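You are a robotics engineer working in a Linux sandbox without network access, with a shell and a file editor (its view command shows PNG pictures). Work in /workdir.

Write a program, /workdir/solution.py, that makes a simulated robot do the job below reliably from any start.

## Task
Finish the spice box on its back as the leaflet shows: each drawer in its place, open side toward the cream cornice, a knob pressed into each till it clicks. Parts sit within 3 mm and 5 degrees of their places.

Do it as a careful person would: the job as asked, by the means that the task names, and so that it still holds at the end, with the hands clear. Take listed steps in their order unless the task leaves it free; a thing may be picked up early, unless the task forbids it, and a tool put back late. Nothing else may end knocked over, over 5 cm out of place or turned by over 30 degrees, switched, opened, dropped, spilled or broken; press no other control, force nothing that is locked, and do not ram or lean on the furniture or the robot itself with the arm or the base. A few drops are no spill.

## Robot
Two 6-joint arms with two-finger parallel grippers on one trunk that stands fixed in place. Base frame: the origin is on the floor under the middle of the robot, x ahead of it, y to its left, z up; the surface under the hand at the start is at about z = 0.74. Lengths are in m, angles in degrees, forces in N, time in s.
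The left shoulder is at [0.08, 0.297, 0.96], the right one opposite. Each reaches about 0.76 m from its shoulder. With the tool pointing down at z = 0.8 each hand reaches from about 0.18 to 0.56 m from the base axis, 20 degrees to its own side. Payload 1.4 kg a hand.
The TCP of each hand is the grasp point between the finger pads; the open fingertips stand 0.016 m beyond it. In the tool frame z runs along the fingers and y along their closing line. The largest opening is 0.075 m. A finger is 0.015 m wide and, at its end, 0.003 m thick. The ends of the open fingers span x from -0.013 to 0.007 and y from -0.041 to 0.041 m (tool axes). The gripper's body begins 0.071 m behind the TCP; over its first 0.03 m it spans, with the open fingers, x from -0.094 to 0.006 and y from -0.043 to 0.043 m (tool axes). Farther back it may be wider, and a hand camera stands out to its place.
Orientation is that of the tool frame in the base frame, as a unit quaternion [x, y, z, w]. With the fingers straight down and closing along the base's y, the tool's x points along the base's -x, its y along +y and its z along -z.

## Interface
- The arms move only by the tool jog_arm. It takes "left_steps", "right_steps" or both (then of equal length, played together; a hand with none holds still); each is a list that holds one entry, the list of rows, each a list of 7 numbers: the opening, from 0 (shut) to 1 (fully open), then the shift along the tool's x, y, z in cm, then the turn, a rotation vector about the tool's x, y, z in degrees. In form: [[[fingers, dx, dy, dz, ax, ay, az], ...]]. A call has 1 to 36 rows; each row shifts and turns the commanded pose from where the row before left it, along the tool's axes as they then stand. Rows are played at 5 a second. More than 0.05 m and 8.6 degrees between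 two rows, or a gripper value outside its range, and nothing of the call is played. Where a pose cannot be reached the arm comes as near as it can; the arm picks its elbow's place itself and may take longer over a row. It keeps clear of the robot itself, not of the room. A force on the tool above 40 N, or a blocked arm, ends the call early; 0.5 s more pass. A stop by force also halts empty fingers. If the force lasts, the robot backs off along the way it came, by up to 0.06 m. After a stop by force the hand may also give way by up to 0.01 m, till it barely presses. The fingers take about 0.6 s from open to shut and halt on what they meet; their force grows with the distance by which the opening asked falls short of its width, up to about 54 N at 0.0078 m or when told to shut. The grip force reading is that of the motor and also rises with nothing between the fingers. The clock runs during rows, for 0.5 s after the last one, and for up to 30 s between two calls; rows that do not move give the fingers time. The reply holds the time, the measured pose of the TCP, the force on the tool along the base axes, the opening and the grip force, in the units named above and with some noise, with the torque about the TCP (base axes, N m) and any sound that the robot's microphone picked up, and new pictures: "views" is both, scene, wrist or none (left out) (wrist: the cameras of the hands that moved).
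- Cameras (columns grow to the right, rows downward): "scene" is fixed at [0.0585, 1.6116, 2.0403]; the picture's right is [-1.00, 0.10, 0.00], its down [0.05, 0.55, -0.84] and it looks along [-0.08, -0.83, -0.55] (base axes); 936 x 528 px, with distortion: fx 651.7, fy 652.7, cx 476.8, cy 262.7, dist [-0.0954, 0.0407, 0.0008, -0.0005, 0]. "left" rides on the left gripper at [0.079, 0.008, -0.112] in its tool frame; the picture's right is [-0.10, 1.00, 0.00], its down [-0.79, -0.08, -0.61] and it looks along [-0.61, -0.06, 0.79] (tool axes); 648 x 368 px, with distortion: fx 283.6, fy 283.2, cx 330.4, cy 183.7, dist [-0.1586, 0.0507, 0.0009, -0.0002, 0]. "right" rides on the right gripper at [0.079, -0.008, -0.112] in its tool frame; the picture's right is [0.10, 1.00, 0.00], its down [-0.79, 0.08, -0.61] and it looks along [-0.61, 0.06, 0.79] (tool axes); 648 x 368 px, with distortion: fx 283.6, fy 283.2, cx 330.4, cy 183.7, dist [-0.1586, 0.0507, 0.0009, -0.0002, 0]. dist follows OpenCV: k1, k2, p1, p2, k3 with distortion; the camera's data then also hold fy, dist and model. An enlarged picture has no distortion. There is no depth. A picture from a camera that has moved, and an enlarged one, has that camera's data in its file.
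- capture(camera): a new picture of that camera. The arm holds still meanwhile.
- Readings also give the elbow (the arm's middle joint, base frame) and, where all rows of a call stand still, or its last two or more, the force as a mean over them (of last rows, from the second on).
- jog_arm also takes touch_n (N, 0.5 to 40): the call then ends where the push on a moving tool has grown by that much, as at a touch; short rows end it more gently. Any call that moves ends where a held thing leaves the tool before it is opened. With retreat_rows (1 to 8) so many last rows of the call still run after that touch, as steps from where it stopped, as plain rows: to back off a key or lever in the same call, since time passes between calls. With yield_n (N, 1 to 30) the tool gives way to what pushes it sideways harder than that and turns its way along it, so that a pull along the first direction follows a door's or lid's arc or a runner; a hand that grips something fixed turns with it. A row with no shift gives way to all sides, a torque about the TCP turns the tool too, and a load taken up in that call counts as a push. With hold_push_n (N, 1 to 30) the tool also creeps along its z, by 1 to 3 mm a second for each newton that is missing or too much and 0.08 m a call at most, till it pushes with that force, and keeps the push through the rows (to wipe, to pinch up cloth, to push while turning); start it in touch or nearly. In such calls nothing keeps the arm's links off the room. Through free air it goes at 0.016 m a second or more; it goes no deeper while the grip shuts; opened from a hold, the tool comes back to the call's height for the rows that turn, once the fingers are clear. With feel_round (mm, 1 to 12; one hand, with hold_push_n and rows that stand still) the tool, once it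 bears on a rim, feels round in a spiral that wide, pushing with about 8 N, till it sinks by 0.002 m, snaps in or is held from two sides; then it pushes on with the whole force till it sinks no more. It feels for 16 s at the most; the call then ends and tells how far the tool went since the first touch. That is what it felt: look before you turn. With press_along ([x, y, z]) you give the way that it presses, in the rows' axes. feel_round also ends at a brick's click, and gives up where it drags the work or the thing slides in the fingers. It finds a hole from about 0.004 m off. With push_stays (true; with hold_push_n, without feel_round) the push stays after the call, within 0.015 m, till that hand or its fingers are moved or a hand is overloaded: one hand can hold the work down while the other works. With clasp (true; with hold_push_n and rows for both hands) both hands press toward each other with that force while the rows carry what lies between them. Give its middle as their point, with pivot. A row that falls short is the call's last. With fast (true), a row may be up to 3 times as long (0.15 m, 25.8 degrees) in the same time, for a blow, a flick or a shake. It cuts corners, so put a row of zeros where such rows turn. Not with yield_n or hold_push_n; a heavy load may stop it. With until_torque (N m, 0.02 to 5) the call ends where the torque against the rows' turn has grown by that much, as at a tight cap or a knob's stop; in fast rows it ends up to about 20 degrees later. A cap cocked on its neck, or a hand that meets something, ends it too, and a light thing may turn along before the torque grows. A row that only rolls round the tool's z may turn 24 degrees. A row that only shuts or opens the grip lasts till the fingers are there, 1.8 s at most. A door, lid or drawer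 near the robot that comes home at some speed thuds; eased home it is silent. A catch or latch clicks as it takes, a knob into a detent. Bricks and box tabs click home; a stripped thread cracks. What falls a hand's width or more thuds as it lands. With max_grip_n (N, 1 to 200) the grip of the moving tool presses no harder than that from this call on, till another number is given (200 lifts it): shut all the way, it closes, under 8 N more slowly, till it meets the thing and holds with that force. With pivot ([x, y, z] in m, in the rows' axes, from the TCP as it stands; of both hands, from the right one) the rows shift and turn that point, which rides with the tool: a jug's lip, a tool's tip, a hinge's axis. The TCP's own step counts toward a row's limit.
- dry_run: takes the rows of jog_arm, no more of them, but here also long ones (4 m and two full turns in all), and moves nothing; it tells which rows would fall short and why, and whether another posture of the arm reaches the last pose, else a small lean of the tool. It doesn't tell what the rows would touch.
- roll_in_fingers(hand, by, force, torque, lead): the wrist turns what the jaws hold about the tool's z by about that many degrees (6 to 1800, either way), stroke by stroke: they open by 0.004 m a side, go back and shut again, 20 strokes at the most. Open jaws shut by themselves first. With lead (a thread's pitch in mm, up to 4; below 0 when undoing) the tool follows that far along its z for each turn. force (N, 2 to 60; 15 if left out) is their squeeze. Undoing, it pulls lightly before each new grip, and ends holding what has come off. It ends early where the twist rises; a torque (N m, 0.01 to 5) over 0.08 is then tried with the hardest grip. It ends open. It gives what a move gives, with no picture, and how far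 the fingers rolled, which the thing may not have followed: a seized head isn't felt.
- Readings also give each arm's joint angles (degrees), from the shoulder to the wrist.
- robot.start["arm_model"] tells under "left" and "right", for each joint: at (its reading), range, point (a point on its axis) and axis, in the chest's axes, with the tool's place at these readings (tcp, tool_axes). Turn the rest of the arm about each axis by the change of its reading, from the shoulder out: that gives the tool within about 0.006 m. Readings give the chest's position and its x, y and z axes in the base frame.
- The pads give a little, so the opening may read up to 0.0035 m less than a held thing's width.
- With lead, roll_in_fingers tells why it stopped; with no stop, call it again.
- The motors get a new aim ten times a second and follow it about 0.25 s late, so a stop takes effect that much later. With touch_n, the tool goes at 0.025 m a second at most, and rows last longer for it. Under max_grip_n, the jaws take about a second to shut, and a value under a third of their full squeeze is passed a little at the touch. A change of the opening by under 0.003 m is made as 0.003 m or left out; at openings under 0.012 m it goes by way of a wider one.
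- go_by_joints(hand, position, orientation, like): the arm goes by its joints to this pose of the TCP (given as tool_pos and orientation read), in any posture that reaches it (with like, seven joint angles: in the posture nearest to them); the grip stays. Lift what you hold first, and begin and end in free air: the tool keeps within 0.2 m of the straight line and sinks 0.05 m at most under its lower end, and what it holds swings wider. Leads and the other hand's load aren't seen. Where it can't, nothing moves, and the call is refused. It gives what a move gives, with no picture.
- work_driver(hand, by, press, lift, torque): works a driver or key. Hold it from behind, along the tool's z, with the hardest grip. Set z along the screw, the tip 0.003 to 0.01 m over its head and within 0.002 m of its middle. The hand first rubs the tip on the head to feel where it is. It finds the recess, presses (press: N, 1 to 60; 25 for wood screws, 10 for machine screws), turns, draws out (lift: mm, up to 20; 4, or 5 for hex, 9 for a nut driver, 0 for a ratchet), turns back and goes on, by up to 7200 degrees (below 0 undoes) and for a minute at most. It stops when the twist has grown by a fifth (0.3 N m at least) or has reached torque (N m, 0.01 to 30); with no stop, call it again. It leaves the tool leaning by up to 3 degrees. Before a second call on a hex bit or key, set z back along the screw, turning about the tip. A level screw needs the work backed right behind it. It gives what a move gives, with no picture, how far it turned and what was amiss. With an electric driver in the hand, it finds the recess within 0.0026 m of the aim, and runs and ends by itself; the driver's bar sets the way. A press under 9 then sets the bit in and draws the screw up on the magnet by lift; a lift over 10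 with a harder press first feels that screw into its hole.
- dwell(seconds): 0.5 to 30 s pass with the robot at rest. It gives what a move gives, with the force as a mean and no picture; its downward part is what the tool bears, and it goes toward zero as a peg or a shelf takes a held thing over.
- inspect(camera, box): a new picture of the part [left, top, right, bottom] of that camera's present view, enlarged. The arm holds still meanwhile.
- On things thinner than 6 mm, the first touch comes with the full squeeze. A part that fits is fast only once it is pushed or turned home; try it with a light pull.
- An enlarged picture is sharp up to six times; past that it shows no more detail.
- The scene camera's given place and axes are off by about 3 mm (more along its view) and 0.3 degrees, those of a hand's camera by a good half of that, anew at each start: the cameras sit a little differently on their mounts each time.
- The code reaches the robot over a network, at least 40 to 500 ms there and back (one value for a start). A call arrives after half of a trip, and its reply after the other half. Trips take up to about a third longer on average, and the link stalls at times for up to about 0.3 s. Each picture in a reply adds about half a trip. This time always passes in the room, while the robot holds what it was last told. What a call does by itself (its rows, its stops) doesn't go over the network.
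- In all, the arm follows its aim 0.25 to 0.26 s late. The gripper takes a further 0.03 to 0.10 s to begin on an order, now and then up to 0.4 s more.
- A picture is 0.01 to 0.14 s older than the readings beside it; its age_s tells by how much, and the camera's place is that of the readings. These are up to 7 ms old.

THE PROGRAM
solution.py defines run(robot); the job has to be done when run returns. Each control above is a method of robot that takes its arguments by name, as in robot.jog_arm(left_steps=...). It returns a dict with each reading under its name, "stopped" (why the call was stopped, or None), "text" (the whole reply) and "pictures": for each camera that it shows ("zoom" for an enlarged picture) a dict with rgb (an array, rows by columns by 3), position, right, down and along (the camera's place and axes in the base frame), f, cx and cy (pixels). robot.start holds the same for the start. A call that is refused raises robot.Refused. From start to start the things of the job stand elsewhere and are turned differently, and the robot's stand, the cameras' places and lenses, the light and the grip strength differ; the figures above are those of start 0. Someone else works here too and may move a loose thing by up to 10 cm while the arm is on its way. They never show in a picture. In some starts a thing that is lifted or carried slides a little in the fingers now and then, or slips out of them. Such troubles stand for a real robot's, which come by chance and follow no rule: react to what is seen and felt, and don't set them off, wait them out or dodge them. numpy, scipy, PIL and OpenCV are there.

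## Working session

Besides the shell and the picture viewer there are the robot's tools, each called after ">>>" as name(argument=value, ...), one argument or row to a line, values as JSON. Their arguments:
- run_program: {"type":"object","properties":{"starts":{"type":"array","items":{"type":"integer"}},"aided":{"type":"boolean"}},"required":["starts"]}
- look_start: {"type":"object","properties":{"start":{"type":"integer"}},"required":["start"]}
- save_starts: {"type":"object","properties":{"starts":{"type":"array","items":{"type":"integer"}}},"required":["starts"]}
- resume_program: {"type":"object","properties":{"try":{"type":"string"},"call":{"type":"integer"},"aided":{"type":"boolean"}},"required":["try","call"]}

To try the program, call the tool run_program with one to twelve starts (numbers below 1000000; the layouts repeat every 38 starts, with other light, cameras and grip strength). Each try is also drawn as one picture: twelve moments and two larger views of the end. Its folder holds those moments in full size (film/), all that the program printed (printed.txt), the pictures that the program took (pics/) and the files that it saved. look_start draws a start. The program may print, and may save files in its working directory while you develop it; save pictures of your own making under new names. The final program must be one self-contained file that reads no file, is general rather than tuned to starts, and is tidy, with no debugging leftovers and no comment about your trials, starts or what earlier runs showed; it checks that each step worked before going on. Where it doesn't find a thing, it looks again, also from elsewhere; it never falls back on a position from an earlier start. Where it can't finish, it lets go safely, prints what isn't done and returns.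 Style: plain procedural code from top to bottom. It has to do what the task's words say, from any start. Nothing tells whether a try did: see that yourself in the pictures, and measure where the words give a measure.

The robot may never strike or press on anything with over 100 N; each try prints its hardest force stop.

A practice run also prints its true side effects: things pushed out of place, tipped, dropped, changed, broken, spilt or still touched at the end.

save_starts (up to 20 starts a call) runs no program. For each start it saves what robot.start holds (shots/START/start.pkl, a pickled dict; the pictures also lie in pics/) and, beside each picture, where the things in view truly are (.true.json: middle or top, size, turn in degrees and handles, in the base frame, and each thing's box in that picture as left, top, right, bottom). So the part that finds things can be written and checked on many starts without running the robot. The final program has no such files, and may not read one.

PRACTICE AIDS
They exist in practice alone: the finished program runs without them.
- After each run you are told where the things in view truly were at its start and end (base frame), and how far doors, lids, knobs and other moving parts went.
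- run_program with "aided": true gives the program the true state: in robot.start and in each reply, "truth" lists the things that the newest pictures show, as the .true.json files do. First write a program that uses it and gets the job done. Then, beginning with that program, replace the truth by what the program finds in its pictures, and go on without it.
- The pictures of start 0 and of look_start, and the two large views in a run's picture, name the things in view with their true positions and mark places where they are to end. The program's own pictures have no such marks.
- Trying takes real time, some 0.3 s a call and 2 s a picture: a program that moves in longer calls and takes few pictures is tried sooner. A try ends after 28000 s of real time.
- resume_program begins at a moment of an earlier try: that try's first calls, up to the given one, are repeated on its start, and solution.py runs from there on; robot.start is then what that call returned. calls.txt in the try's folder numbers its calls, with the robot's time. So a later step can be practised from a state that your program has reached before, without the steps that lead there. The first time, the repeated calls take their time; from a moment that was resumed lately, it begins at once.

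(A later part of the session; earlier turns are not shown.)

```bash
cd /workdir; cat src/p3_things.py
```

```text
# ---------------------------------------------------------------- finding the drawers

def drawer_shape(wide):
    """A drawer in its own frame: the origin is the middle of its front, x points to its open side."""
    half = 32 if wide else 23
    plate = np.array([(-23, -half, -12), (23, half, 0)]) * MM
    body = np.array([(-22.9, 0.1 - half, -69.3), (22.9, half - 0.1, -12)]) * MM

    def wires(block):
        return [(a, b) for a, b in itertools.combinations(corners(block), 2) if (a != b).sum() == 1]

    outer = dotted(wires(plate) + [line for line in wires(body) if min(line[0][2], line[1][2]) < plate[0, 2]], 4 * MM)

    def outline(eye):
        shown = ~crossed(outer[:, :3], eye, plate) & ~crossed(outer[:, :3], eye, body)
        return np.vstack([outer[shown], HOLE[:len(HOLE) * int(unit(eye)[2] > 0.25)]])

    def front(eye):
        dots = outline(eye)
        return dots[dots[:, 2] > -13 * MM]

    block = np.array([(*plate[0, :2], -70 * MM), plate[1]])
    return SimpleNamespace(plate=plate, block=block, outline=outline, front=front, solids=[corners(block)],
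                           middle=block.mean(0), skin=lattice(*block, 0.024),
                           sides=turn("z", np.arange(0, 360, 180 if wide else 90) * DEG))


HOLE = circle((0, 0, -0.3 * MM), 4.7 * MM, 16)
NARROW, WIDE = drawer_shape(False), drawer_shape(True)
# The fronts' tints (red against green, green against blue), less that of the board.
TINTS = {"blue": (-0.32, -0.58), "teal": (-0.97, -0.36), "green": (-0.32, -0.04), "yellow": (0.05, 0.72),
         "purple": (0.28, -0.55), "orange": (0.26, -0.01), "cream": (-0.14, -0.13)}


def loose(turning, sliding):
    """The stiffness for a pose that is known to so many degrees and millimetres."""
    return np.diag(np.r_[np.broadcast_to(turning, 3) * DEG, np.broadcast_to(sliding, 3) * MM] ** -2.0)


def best_shots(shots, points, count):
    """The pictures that show some points best."""
    merit = [visible(shot, points).mean() ** 2 * shot.zoom ** 0.5 / length(points.mean(0) - shot.pose[:3, 3])
             for shot in shots]
    return [shots[k] for k in np.argsort(merit)[::-1][:count] if merit[k] > 0.5]


def plan_grid(z, area=AREA):
    x, y = np.meshgrid(*(np.arange(low, high, 2 * MM) for low, high in area.T), indexing="ij")
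    return np.dstack([x, y, np.full_like(x, z)]).astype(np.float32)


def plan_view(shot, grid):
    """A picture's pixels for a level grid, and the weight that each deserves."""
    spots, away = project(shot, grid), shot.pose[:3, 3] - grid
    clear = shot.free.copy()
    for solid in (corners(CARCASS), corners(CORNICE), corners(FEET), carried(trunk(shot.arm), corners(BEAM))):
        if grid[..., 2].min() < 0:
            paint(clear, shot, solid, 0)
    weight = sample(clear, spots, False) * np.clip(away[..., 2] / length(away) ** 2 / 3.5, 0, 1) ** 2
    return spots, weight.astype(np.float32)


def paint(mask, shot, points, value):
    """Fill the picture of a convex solid."""
    local = carried(inverse(shot.pose), np.linspace(points[:, None], points, 9).reshape(-1, 3))
    local = local[local[:, 2] > 0.4 * length(local)]
    if len(local) > 2:
        cv2.fillConvexPoly(mask, cv2.convexHull(np.clip(pixels(shot, local), -3000, 3000).astype(np.int32)), value)


def peaks(merit, count, apart):
    rows, columns = np.nonzero((merit == cv2.dilate(merit, np.ones((apart, apart)))) & (merit > 0))
    order = np.argsort(-merit[rows, columns])[:count]
    return zip(rows[order], columns[order])


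def drawer_guesses(shots, dropped):
    """Poses at which the pictures agree on a rectangle of a drawer's size, at the height of its upper side."""
    angles = np.arange(18) * 10 * DEG
    lying = shift((-35 * MM, 0, -23 * MM)) @ turn("y", -np.pi / 2)
    on_edge = shift((-35 * MM, 0, -32 * MM)) @ turn("y", -np.pi / 2) @ turn("z", np.pi / 2)
    standing = [(NARROW, 23, 23, np.eye(4)), (WIDE, 23, 32, np.eye(4))]
    flat, tall = [(NARROW, 35, 23, lying), (WIDE, 35, 32, lying)], [(WIDE, 35, 23, on_edge)]
    guesses = []
    levels = [(-6, standing), (-13, standing + tall), (-21, tall), (-30, flat), (-39, flat)]
    for z, kinds in levels + [(46, flat), (64, tall), (70, standing)] * dropped:
        grid = plan_grid(z * MM, AREA if z < 0 else CARCASS[:, :2] + [[-0.05], [0.05]])
        edges, total = np.zeros((18,) + grid.shape[:2], np.float32), 0.3
        for shot in shots:
            spots, weight = plan_view(shot, grid)
            dx, dy = np.gradient(cv2.GaussianBlur(sample(shot.tone, spots), (0, 0), 0.7), axis=(0, 1))
            xx, xy, yy = (dx * dx).sum(-1), (dx * dy).sum(-1), (dy * dy).sum(-1)
            strength = weight * np.minimum(np.sqrt(xx + yy), 0.03) / (xx + yy + 1e-9) ** 2
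            for k, (cos, sin) in enumerate(zip(np.cos(angles).tolist(), np.sin(angles).tolist())):
                edges[k] += strength * (cos * cos * xx + 2 * cos * sin * xy + sin * sin * yy) ** 2
            total = total + weight
        edges /= total
        for shape, a, b, seat in kinds:
            merits = []
            for k, angle in enumerate(angles):
                sides = []
                for quarter, (across, along) in enumerate(((a, b), (b, a))):
                    for sign in (1, -1):
                        line = carried(turn("z", angle + quarter * np.pi / 2),
                                       np.linspace((sign * across, -along, 0), (sign * across, along, 0), 40) / 2)
                        kernel = np.zeros((55, 55), np.float32)
                        np.add.at(kernel, tuple(np.round(line[:, :2] + 27).astype(int).T), 1 / 40)
                        sides.append(cv2.filter2D(edges[(k + 9 * quarter) % 18], -1, kernel))
                merits.append(np.sqrt(np.maximum(sides, 0)).mean(0) + np.sqrt(np.maximum(np.min(sides, 0), 0)))
            merit, best = np.max(merits, 0), np.argmax(merits, 0)
            for row, column in peaks(merit, 12, 11):
                place = shift(grid[row, column]) @ turn("z", angles[best[row, column]])
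                ends = (0, np.pi) if a == 35 else (0,)
                guesses.append((merit[row, column], shape, [place @ turn("z", end) @ seat for end in ends]))
    return sorted(guesses, key=lambda guess: -guess[0])


def tint(rgb):
    logs = np.log(np.asarray(rgb, np.float32) + 6)
    return logs[..., :2] - logs[..., 1:]


def board_tint(shots):
    """The board's tint in one camera's pictures."""
    points = lattice((-0.12, -0.38, BOARD), (0.12, 0.38, BOARD), 0.02)
    points = points[abs(points[:, 1]) > 0.17]
    return np.median(np.vstack([tint(sample(shot.rgb, project(shot, points)))[visible(shot, points)]
                                for shot in shots]), 0)


def plate_tint(shape, frame, shots):
    x, y, _ = shape.plate[1] - 4 * MM
    faces = [(UP, [(a, b, 0) for a in (-x, 0, x) for b in (-y, y)])]
    for sign in (1, -1):
        faces += [((sign, 0, 0), [(sign * (x + 4 * MM), b, -5 * MM) for b in (-y, 0, y)]),
                  ((0, sign, 0), [(a, sign * (y + 4 * MM), -5 * MM) for a in (-x, 0, x)])]
    tints = []
    for shot, (normal, points) in itertools.product(shots, faces):
        if unit(carried(inverse(frame), shot.pose[:3, 3]) - points[0]) @ normal > 0.45:
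            placed = carried(frame, np.array(points))
            tints += list(tint(sample(shot.rgb, project(shot, placed)))[visible(shot, placed)] - shot.arm.board_tint)
    return np.median(tints, 0) if tints else np.full(2, 9.0)


def middle(thing):
    return carried(thing.pose, thing.shape.middle)


def fit_drawer(shape, frame, shots, turning=10, sliding=6):
    match = fit(shape.front, frame, shots, loose(turning, sliding), (6, 4))
    return fit(shape.outline, match.pose, shots, loose(turning, sliding), (4, 3, 2, 2))


def find_drawers(job, shots):
    """Give a pose to each lost drawer that the pictures show."""
    offers = []
    for _, shape, frames in drawer_guesses(shots, job.surveyed)[:60]:
        for frame in frames:
            near = best_shots(shots, carried(frame, shape.solids[0]), 8)
            match = fit_drawer(shape, frame, near)
            seen = plate_tint(shape, match.pose, near)
            for drawer in job.drawers:
                unlike = length(seen - TINTS[drawer.name])
                if drawer.shape is shape and unlike < 0.35 and match.share > 0.38 and match.hits > 60:
                    offers.append((match.share - 0.5 * unlike, drawer, match.pose, seen))
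    for merit, drawer, frame, seen in sorted(offers, key=lambda offer: -offer[0]):
        place = carried(frame, drawer.shape.middle)
        if drawer.pose is None and all(other.pose is None or length(middle(other) - place) > 42 * MM
                                       for other in job.drawers):
            drawer.pose, drawer.votes = frame, np.zeros(len(drawer.shape.sides))
            log("  found", drawer.name, f"{merit:.2f}", place / MM, "tint", seen)  #dbg
    for drawer in job.drawers:
        if drawer.pose is not None and not drawer.votes.any():
            judge_sides(job, drawer, shots)


def side_points(drawer):
    """A grid over each side that may be the open one."""
    grids = []
    for side in drawer.shape.sides:
        half = drawer.shape.plate[1, 1] - 2 * MM
        y, z = np.meshgrid(np.linspace(-half, half, 20), np.linspace(-14 * MM, -65 * MM, 26))
        grids.append(carried(drawer.pose @ side, np.dstack([np.full_like(y, 22.5 * MM), y, z])))
    return np.array(grids)


def unblocked(job, points, eyes, but):
    """Which points neither the box nor another drawer hides from the eyes."""
    clear = in_the_open(job.arms[0], points, eyes) & ~crossed(points, eyes, CORNICE)
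    for other in job.drawers:
        if other is not but and other.pose is not None and not other.done:
            back = inverse(other.pose)
            clear &= ~crossed(carried(back, points), carried(back, eyes), other.shape.block + [[-2 * MM], [2 * MM]])
    return clear


def judge_sides(job, drawer, shots):
    """Vote on the open side: a wall shows only its grain, an opening shows shaded inner corners."""
    for k, grid in enumerate(side_points(drawer)):
        normal, points = (drawer.pose @ drawer.shape.sides[k])[:3, 0], grid.reshape(-1, 3)
        for shot in shots:
            away = shot.pose[:3, 3] - points.mean(0)
            quality = min(unit(away) @ normal / 0.45, 1) * min(0.2 * shot.zoom ** 0.5 / length(away), 1)
            if quality > 0.3 and (visible(shot, points) & unblocked(job, points, shot.pose[:3, 3], drawer)).all():
                shade = 2 * np.log(sample(shot.tone, project(shot, grid)).mean(-1) + 0.03)
                shade -= shade.mean(0)
                rough = abs(shade - shade.mean(1)[:, None]).mean()
                drawer.votes[k] += quality * np.clip(np.log(rough / 0.052), -0.8, 0.8)
    best = drawer.votes.argmax()
    drawer.pose, drawer.votes = drawer.pose @ drawer.shape.sides[best], np.roll(drawer.votes, -best)


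def side_known(drawer):
    facing_down = drawer.pose[2, 0] < -0.7
    return (drawer.votes[0] - drawer.votes[1:].max() > 0.9 and drawer.votes[0] > 0.45 and drawer.votes[1:].max() < 0.2
            or drawer.votes[1:].max() < -0.5 and (facing_down or drawer.votes[0] > 0))


# ---------------------------------------------------------------- finding the knobs and the leaflet

def knob_shape():
    """A knob in its own frame: the origin is the middle of its head, the peg points along -z."""
    profile = np.array([(7, 0), (6.1, 5.5), (4.6, 9.6), (2.9, 10.5), (-2.9, 10.5), (-4, 9.8), (-7.3, 5.7), (-10.2, 5.5),
                        (-14.4, 7.5), (-14.5, 4), (-23.1, 4), (-24.5, 2.7)]) * MM
    levels = np.arange(6.85, -24.5, -0.4) * MM
    radii = np.interp(-levels, -profile[:, 0], profile[:, 1])
    slopes = np.diff(profile[:, 1]) / np.diff(profile[:, 0])
    slopes = slopes[np.searchsorted(-profile[:, 0], -levels) - 1][1::2]
    rims = np.vstack([circle((0, 0, z), radius, int(4 * radius / MM) + 8) for z, radius in profile[1:]])

    def outline(eye):
        z, radius = levels[1::2], radii[1::2]
        cosine = (radius + slopes * (eye[2] - z)) / max(length(eye[:2]), 1e-6)
        dots = [rims]
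        for sign in (1, -1):
            angle = np.arctan2(eye[1], eye[0]) + sign * np.arccos(np.clip(cosine, -1, 1))
            outward = np.c_[np.cos(angle), np.sin(angle)]
            dots.append(np.c_[radius[:, None] * outward, z, unit(np.c_[slopes[:, None] * outward, 0 * z + 1])]
                        [abs(cosine) < 1])
        dots = np.vstack(dots)
        way = eye - dots[:, :3]
        start = (dots[:, :2] * way[:, :2]).sum(1, keepdims=True) / (way[:, :2] ** 2).sum(1, keepdims=True)
        steps = np.c_[(levels - dots[:, 2:3]) / np.where(abs(way[:, 2:]) < 1e-6, 1e-6, way[:, 2:]), -start]
        passed = dots[:, None, :3] + steps[..., None] * way[:, None]
        inside = np.interp(-passed[..., 2], -profile[:, 0], profile[:, 1], 0, 0) - length(passed[..., :2])
        return dots[inside.max(1) < 0.05 * MM]

    solids = [np.vstack([circle((0, 0, z), radius, 12)[:, :3] for z, radius in part])
              for part in (profile[[1, 2, 3, 4, 6]], profile[7:9], profile[9:])]
    return SimpleNamespace(outline=outline, solids=solids, skin=np.vstack(solids)[::2], middle=np.array([0, 0, -5 * MM]))


KNOB = knob_shape()


def redness(shot):
    """How much redder than the board each pixel is."""
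    return tint(shot.tone ** 2 * 255)[..., 0] - shot.arm.board_tint[0]


def in_red(shot):
    """The picture with edges only where a knob's colour ends."""
    red = cv2.GaussianBlur(np.clip(redness(shot), -0.05, 0.25), (0, 0), 0.5 * shot.grain)
    return SimpleNamespace(**{**vars(shot), "tone": np.dstack([0.4 * red] * 3)})


def over_block(points, block):
    return ((points[..., :2] > block[0, :2]) & (points[..., :2] < block[1, :2])).all(-1)


def floor_under(points):
    return np.where(over_block(points, CARCASS), 0, np.where(over_block(points, PLANK), BOARD, TABLE))


def lying_knob(place, heading, tilt=76 * DEG):
    """A knob on the board or the table, with its peg toward a heading."""
    place = np.array(place, float)
    place[..., 2] = floor_under(place) + 10.6 * MM
    return shift(place) @ turn("z", heading) @ turn("y", -tilt)


def slid(shape, frame, shot, reach, level=True):
    """A pose, moved by up to a reach to where a picture's edges suit it best."""
    centre, eye = carried(frame, shape.middle), shot.pose[:3, 3]
    scale = carried(inverse(shot.pose), centre)[2] / shot.focus[0]
    move = shot.pose[:3, :2] @ best_slide(shot, frame, shape.outline, min(reach / scale / shot.grain, 50))[0] * scale
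    ray = unit(centre + move - eye)
    return shift(move - ray * move[2] / ray[2] if level and ray[2] < -0.3 else move) @ frame


def fit_knob(frame, shots, keys, turning, sliding):
    """Fit a knob first by its colour's outline and then by all its edges."""
    match = fit(KNOB.outline, frame, keys, loose((turning, turning, 0.1), sliding), (6, 4, 3))
    return fit(KNOB.outline, match.pose, shots, loose((turning, turning, 0.1), 1.5), (2, 2))


def keyed(place, shots):
    """The pictures in which a knob at a place stands out best; the box is too much like it in colour."""
    return shots if place[2] > -20 * MM else [in_red(shot) for shot in shots]


def knob_at(place, shots, reach=0.0):
    """The best fit of a knob with its head near a place, turned any way."""
    keys = keyed(place, shots)
    starts = list(lying_knob([place] * 10, np.arange(10) * np.pi / 5))
    starts += [shift(-3.6 * MM * UP) @ lying_knob(place, 0, np.pi), shift(13.9 * MM * UP) @ lying_knob(place, 0, 0)]
    if reach and shots:
        starts += [slid(KNOB, start, keys[0], reach) for start in starts]
    matches = [fit(KNOB.outline, start, keys, loose((20, 20, 0.1), 3), (6, 4, 3)) for start in starts]
    matches.sort(key=lambda match: -match.share)
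    return max((fit_knob(match.pose, shots, keys, 10, 2) for match in matches[:4]), key=lambda match: match.share)


def red_spots(job, shots):
    """Places on the board and the table at which the pictures agree on a knob's colour."""
    grid = plan_grid(0)
    grid[..., 2] = np.minimum(floor_under(grid), BOARD) + 10 * MM
    merit, total = 0, 0.15
    for shot in shots:
        covered = SimpleNamespace(**{**vars(shot), "free": shot.free.copy()})
        for drawer in job.drawers:
            if drawer.pose is not None:
                paint(covered.free, shot, carried(drawer.pose, corners(drawer.shape.block + [[-MM], [MM]])), 0)
        spots, weight = plan_view(covered, grid)
        merit, total = merit + weight * np.clip(sample(redness(shot), spots), 0, 0.2), total + weight
    merit = cv2.GaussianBlur(merit / total, (0, 0), 2.5)
    return [(grid[peak].astype(float), merit[peak]) for peak in peaks(merit * (merit > 0.06), 16, 9)]


def odd_spots(job, shots):
    """Places on the filled box at which something covers part of a drawer's front."""
    spots = []
    for drawer in job.drawers:
        half = drawer.shape.plate[1, :2] - 2 * MM
        grid = plan_grid(0, np.array([-half, half]) + np.array(CELLS[drawer.name]) * MM)
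        views = [(sample(shot.rgb, project(shot, grid)), visible(shot, grid), shot.arm) for shot in shots]
        odd = [np.where(shown, length(tint(rgb) - arm.board_tint - TINTS[drawer.name]), np.nan)
               for rgb, shown, arm in views if shown.mean() > 0.6]
        if drawer.done and odd:
            odd = cv2.GaussianBlur(np.nan_to_num(np.fmin.reduce(odd)).astype(np.float32), (0, 0), 2)
            spots += [(grid[peak] + 10 * MM * UP, 0.1) for peak in peaks(odd * (odd > 0.18), 2, 7)]
    return spots


def is_new(job, frame):
    return all(knob.pose is None or length(middle(knob) - carried(frame, KNOB.middle)) > 15 * MM for knob in job.knobs)


def find_knobs(job, shots):
    """Give poses to lost knobs where the pictures plainly show one, and note the hunches that remain."""
    offers = []
    for place, merit in red_spots(job, shots) + odd_spots(job, shots):
        near = [shot for shot in shots if unblocked(job, place, shot.pose[:3, 3], None)]
        near = best_shots(near, place + lattice((-1, -1, 0), (1, 1, 0), 1) * 12 * MM, 5)
        match = knob_at(place, near, 16 * MM * (place[2] > 0))
        log("   spot", place / MM, f"{merit:.3f} {match.share:.2f} {match.hits}", match.pose[:3, 3] / MM, match.pose[:3, 2])  #dbg
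        likely = 3 * MM < match.pose[2, 3] - floor_under(place) < 28 * MM
        offers.append((match.share * likely, merit, match.pose if likely else lying_knob(place, 0)))
    job.hunches = []
    for share, _, frame in sorted(offers, key=lambda offer: -offer[0] - 3 * offer[1]):
        lost = [knob for knob in job.knobs if knob.pose is None]
        if lost and share > 0.58 and frame[2, 3] < -20 * MM and is_new(job, frame):
            lost[0].pose = frame
        else:
            job.hunches.append(frame)


def find_leaflet(job, shots):
    """Place the leaflet's lower edge by where its bright sheet ends."""
    rise = np.array([np.cos(63 * DEG), 0, np.sin(63 * DEG)])
    rim = np.array([(0, y) for y in np.linspace(-0.19, 0.19, 12)]
                   + [(s, y) for s in (0.02, 0.05, 0.08) for y in (-0.21, 0.21)])
    inward = np.where(rim[:, :1] == 0, rise, -np.sign(rim[:, 1:]) * (0, 1, 0)) * 7 * MM
    points = rim[:, :1] * rise + rim[:, 1:] * (0, 1, 0)
    places = lattice((0.14, -0.16, -0.2), (0.32, 0.16, 0.2), 0.008)
    frames = shift(np.c_[places[:, :2], np.full(len(places), TABLE)]) @ turn("z", places[:, 2] * 2)
    merit, total = 0, 5
    for shot in best_shots(shots, lattice((0.22, -0.15, TABLE), (0.22, 0.15, TABLE), 0.02), 8):
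        spots = [project(shot, carried(frames, points + sign * inward)).reshape(-1, 41 * len(points), 2)
                 for sign in (1, -1)]
        light, shown = shot.tone[..., 2].copy(), in_view(shot, spots[0]) & in_view(shot, spots[1])
        step = np.clip(sample(light, spots[0]) - sample(light, spots[1]), -0.08, 0.08)
        merit = merit + (step * shown).reshape(len(frames), -1).sum(1)
        total = total + shown.reshape(len(frames), -1).sum(1)
    if np.max(merit / total) > 0.03:
        job.leaflet = frames[(merit / total).argmax()]
    log("  leaflet", np.max(merit / total), untwist(job.leaflet) * 1000)  #dbg
```

```bash
cd /workdir; cat src/p4_plan.py
```

```text
# ---------------------------------------------------------------- choosing an arm, a grasp and a way

def pointing(heading, tilt, side=0.0):
    """A tool that points down, leaning by a tilt toward a heading; all in degrees."""
    return turn("z", np.multiply(heading, DEG)) @ turn("y", np.pi - np.multiply(tilt, DEG)) @ turn("x", side * DEG)


def is_lying(drawer):
    return bool(drawer.pose[2, 2] < 0.7)


def drawer_grasps(drawer):
    """Grasps on the front plate: the tool's pose in the drawer's frame, the width held, the opening and a cost."""
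    grasps = []
    tilts = (-52, -40, -28, -14, 0, 12, 24, 36, 48, 60) + (-120, -105, -90, -75, 75, 90, 105, 120) * is_lying(drawer)
    for heading, tilt in itertools.product((0, 90, 180, 270), tilts):
        width = 2 * drawer.shape.plate[1, int(heading % 180 == 0)]
        grasps.append(SimpleNamespace(pose=shift(-7 * MM * UP) @ pointing(heading, tilt) @ shift(-PAD), width=width,
                                      opening=min(width + 14 * MM, FULL_OPENING), square=True,
                                      cost=0.15 * (width > 50 * MM) + 0.25 * (min(abs(tilt), 60) / 50) ** 2))
    return grasps


def knob_grasps(job, frame):
    """Grasps on a lying knob's head. Only those square to its axis can put it into a hole."""
    level = inverse(frame) @ shift(frame[:3, 3]) @ turn("z", np.arctan2(-frame[1, 2], -frame[0, 2]))
    grasps = []
    for heading, tilt, roll, high in itertools.product((0, 180), range(-30, 52, 6), (0, -14, 14), (0, 2.5 * MM)):
        tool = turn("z", roll * DEG) @ level @ pointing(heading, tilt) @ shift(-PAD - high * UP)
        grasps += [SimpleNamespace(pose=tool, width=21 * MM, opening=opening * MM, square=True,
                                   cost=0.1 * (roll != 0) + 0.15 * (high > 0) + 0.15 * (opening < 30))
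                   for opening in (34, 27)]
    for heading, tilt, side, high in job.random.uniform((0, -20, -22, -1), (360, 50, 22, 3), (1200, 4)):
        across = abs(np.sin(heading * DEG))
        tool = level @ shift((7 * MM * across, 0, 0)) @ pointing(heading, tilt, side) @ shift(-PAD - high * MM * UP)
        grasps.append(SimpleNamespace(pose=tool, width=21 * MM, opening=(29 + 5 * round(3 * across)) * MM, square=False,
                                      cost=0.4 + 0.2 * across + abs(side) / 70 + max(high, 0) / 15))
    return grasps


def strain(job, arm, tools, opening, lift):
    """What it costs to work at each pose and to lift from it; infinite where that cannot be done."""
    joints, room = joints_for(arm, tools)
    room = np.minimum(room, joints_for(arm, shift(lift * UP) @ tools)[1] + 2 * DEG)
    able = np.nonzero((room > 2.5 * DEG) & (abs(joints[:, 0]) < 85 * DEG) & (joints[:, 1] > -45 * DEG))[0]
    tips, rest = hand_points(opening)
    able = able[headroom(job.heights[0], tools[able], tips) > 0.3 * MM]
    able = able[headroom(job.heights[1], tools[able], rest) > 2 * MM]
    cost = np.full(len(tools), np.inf)
    cost[able] = (0.3 * np.clip(1 - room[able] / (15 * DEG), 0, 1) ** 2
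                  + 0.2 * (headroom(job.heights[1], tools[able], tips) < 0)
                  + 0.3 * np.clip(1 - headroom(job.heights[2], tools[able], rest) / (12 * MM), 0, 1)
                  + 0.4 * np.clip(1 - joints[able, 2] / (65 * DEG), 0, 1)
                  + 0.05 * (joints[able, 4] ** 2 + 0.3 * joints[able, 5] ** 2))
    return cost


def strains(job, holds, frames, lift):
    """The strain of each hold (an arm and a grasp) on a thing at each of its poses."""
    table = np.empty((len(holds), len(frames)))
    for arm, opening in itertools.product(job.arms, {grasp.opening for _, grasp in holds}):
        rows = [k for k, hold in enumerate(holds) if hold[0] is arm and hold[1].opening == opening]
        if rows:
            tools = frames @ np.array([holds[k][1].pose for k in rows])[:, None]
            table[rows] = strain(job, arm, tools.reshape(-1, 4, 4), opening, lift).reshape(len(rows), -1)
    return table


def cell_pose(drawer):
    return shift(np.r_[CELLS[drawer.name], 0] * MM)


def goals_for(job, thing):
    """The poses at which the hand lets go of a thing for good, what each costs, and the drawer that it is about."""
    if thing.shape is not KNOB:
        return shift(np.array([16, 20, 25, 30])[:, None] * MM * UP) @ cell_pose(thing), [0, 0.05, 0.3, 0.6], [thing] * 4
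    spins = shift(KNOB_SEAT * UP) @ turn("z", np.arange(0, 360, 12) * DEG)
    bare = [drawer for drawer in job.drawers if drawer.done and drawer.knob is None for _ in spins]
    return (np.array([shift(drawer.pose[:3, 3]) @ spins[k % len(spins)] for k, drawer in enumerate(bare)]),
            [0.25 * (drawer.shape is WIDE) for drawer in bare], bare)


def resting_places(job, thing):
    """Poses on free spots of the board at which to set a thing down, and what each costs."""
    spots = lattice((-0.15, -0.36, BOARD), (0.1, 0.36, BOARD), 0.028)
    radius = 28 * MM if thing.shape is KNOB else 48 * MM if is_lying(thing) else length(thing.shape.plate[1]) + 2 * MM
    disc = np.vstack([circle(np.zeros(3), r, 20)[:, :3] for r in np.arange(radius, 0, -10 * MM)])
    spots = spots[headroom(job.heights[1], shift(spots), disc) > -MM]
    crowded = headroom(job.heights[2], shift(spots), disc * 1.3) < -MM
    order = np.argsort(crowded + job.random.uniform(0, 0.9, len(spots)) + 2 * abs(spots[:, 1]))[:45]
    spots, headings = np.repeat(spots[order], 15, 0), np.tile(np.arange(15) * 24 * DEG, len(order))
    if thing.shape is KNOB:
        frames = lying_knob(spots, headings)
    else:
        frames = shift(spots + 70 * MM * UP) @ turn("z", headings)
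    costs = 0.15 * np.repeat(crowded[order], 15)
    if thing.shape is KNOB or not is_lying(thing):
        return frames, costs
    up = np.round(thing.pose[2, :3])
    level = twist(np.r_[np.cross(up, UP) * np.pi / 2, 0, 0, 0]) @ shift(-thing.shape.middle)
    level = shift(-carried(level, thing.shape.solids[0])[:, 2].min() * UP) @ level
    return np.concatenate([frames, shift(spots) @ turn("z", headings) @ level]), np.r_[costs, costs]


def plan_move(job, thing):
    """The first move of the cheapest way to a thing's place: at once, or set down and grasped anew on the way."""
    if thing.shape is KNOB:
        if abs(thing.pose[2, 2]) > 0.85:
            return None
        thing.pose = thing.pose @ turn("z", np.arctan2(thing.pose[2, 1], thing.pose[2, 0]))
        grasps = knob_grasps(job, thing.pose)
        if not 0.1 < thing.pose[2, 2] < 0.4:
            grasps += [grasp for grasp in knob_grasps(job, lying_knob(np.zeros(3), 0)) if grasp.square]
    else:
        grasps = drawer_grasps(thing)
    map_room(job, without=thing)
    holds = list(itertools.product(job.arms, grasps))
    own = np.array([1 + grasp.cost for _, grasp in holds])
    goals, goal_costs, drawers = goals_for(job, thing)
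    taking = strains(job, holds, thing.pose[None], 40 * MM)[:, 0]
    for arm, tool in thing.failed:
        misses = untwist(inverse(tool) @ thing.pose @ np.array([grasp.pose for _, grasp in holds]))
        taking += 0.6 * np.array([a is arm for a, _ in holds]) * (length(misses[:, :3]) < 20 * DEG)
    giving = np.full((len(holds), len(goals)), np.inf)
    able = [k for k, (_, grasp) in enumerate(holds) if grasp.square
            and (thing.shape is not KNOB or grasp.pose[2, 2] < -0.1)]
    giving[able] = strains(job, [holds[k] for k in able], goals, (35 if thing.shape is KNOB else 72) * MM) + goal_costs
    if thing.shape is KNOB:
        giving += np.array([0.5 * np.clip(grasp.pose[2, 2] + 0.7, 0, 1) for _, grasp in holds])[:, None]
    best = (own + taking + giving.min(1)).argmin()
    cost, end = (own + taking + giving.min(1))[best], giving[best].argmin()
    move = SimpleNamespace(hold=holds[best], target=goals[end], drawer=drawers[end], cost=cost)
    if cost > 2.3:
        useful = np.union1d(*(np.argsort(costs)[:min(np.isfinite(costs).sum(), 70)]
                              for costs in (own + taking, own + giving.min(1))))
        useful = useful if thing.shape is KNOB else np.arange(len(holds))
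        places, place_costs = resting_places(job, thing)
        resting = strains(job, [holds[k] for k in useful], places, 50 * MM) + place_costs
        onward = giving.min(1)[useful]
        for _ in range(2):
            remaining = (resting + (own[useful] + onward)[:, None]).min(0, initial=np.inf)
            onward = np.minimum(onward, (resting + remaining).min(1, initial=np.inf))
        ways = resting + remaining + (own + taking)[useful, None]
        if ways.min(initial=np.inf) < cost:
            best, end = np.unravel_index(ways.argmin(), ways.shape)
            move = SimpleNamespace(hold=holds[useful[best]], target=places[end], drawer=None, cost=ways.min())
    map_room(job)
    return move if np.isfinite(move.cost) else None


def any_way(job, count):
    """Tools that lean by up to 60 degrees and are turned any way."""
    heading, lean, spin = job.random.uniform(0, (2 * np.pi, 1.1, 2 * np.pi), (count, 3)).T
    return turn("z", heading) @ turn("y", np.pi - lean ** 0.5) @ turn("z", spin)


def plan_nudge(job, thing):
    """An arm and the poses between which its shut fingers push a thing to where it is easier to grasp."""
    centre, tools, options = middle(thing), any_way(job, 2500), []
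    skin = carried(thing.pose, thing.shape.skin) - centre
    floor = centre[2] + skin[:, 2].min()
    height = 0.6 * (centre[2] - floor) + 7 * MM * (thing.shape is KNOB and thing.pose[2, 2] < -0.85)
    ways = circle(np.zeros(3), 1, 16)[:, :3]
    backs = centre * (1, 1, 0) + (floor + height) * UP + ways * ((skin @ ways.T).min(0)[:, None] - 9 * MM)
    starts = [[strain(job, arm, shift(back) @ tools @ shift(-FINGERTIP), 0, 30 * MM) for arm in job.arms]
              for back in backs]
    map_room(job, without=thing)
    for way, back, costs in zip(ways, backs, starts):
        path = centre + np.outer((15, 30, 45), way * MM)
        inward = abs(path[-1, :2]) < np.maximum(abs(centre[:2]), (0.18 if centre[0] < 0 else 0.12, 0.38)) + 2 * MM
        if not inward.all() or headroom(job.heights[0], shift(path), skin * (0.5, 0.5, 1)).min() < -4 * MM:
            continue
        ease = sum(np.isfinite(strain(job, arm, shift(path[-1]) @ tools[:800] @ shift(-PAD), opening, 30 * MM)).sum()
                   * share for arm in job.arms for opening, share in ((0, 0.2), (34 * MM, 1)))
        for arm, cost in zip(job.arms, costs):
            able = np.argsort(cost)[:min(np.isfinite(cost).sum(), 150)]
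            poses = shift(back + np.outer((0, 25, 50), way * MM))[:, None] @ tools[able] @ shift(-FINGERTIP)
            cost = cost[able] + sum(strain(job, arm, later, 0, 30 * MM) for later in poses[1:])
            cost += 0.5 * abs(tools[able, :3, 1] @ way) - np.log(1 + ease) + job.random.uniform(0, 0.4)
            options += [(cost.min(), arm, poses[::2, cost.argmin()])] if np.isfinite(cost).any() else []
    map_room(job)
    return min(options, key=lambda option: option[0])[1:] if options else None
```

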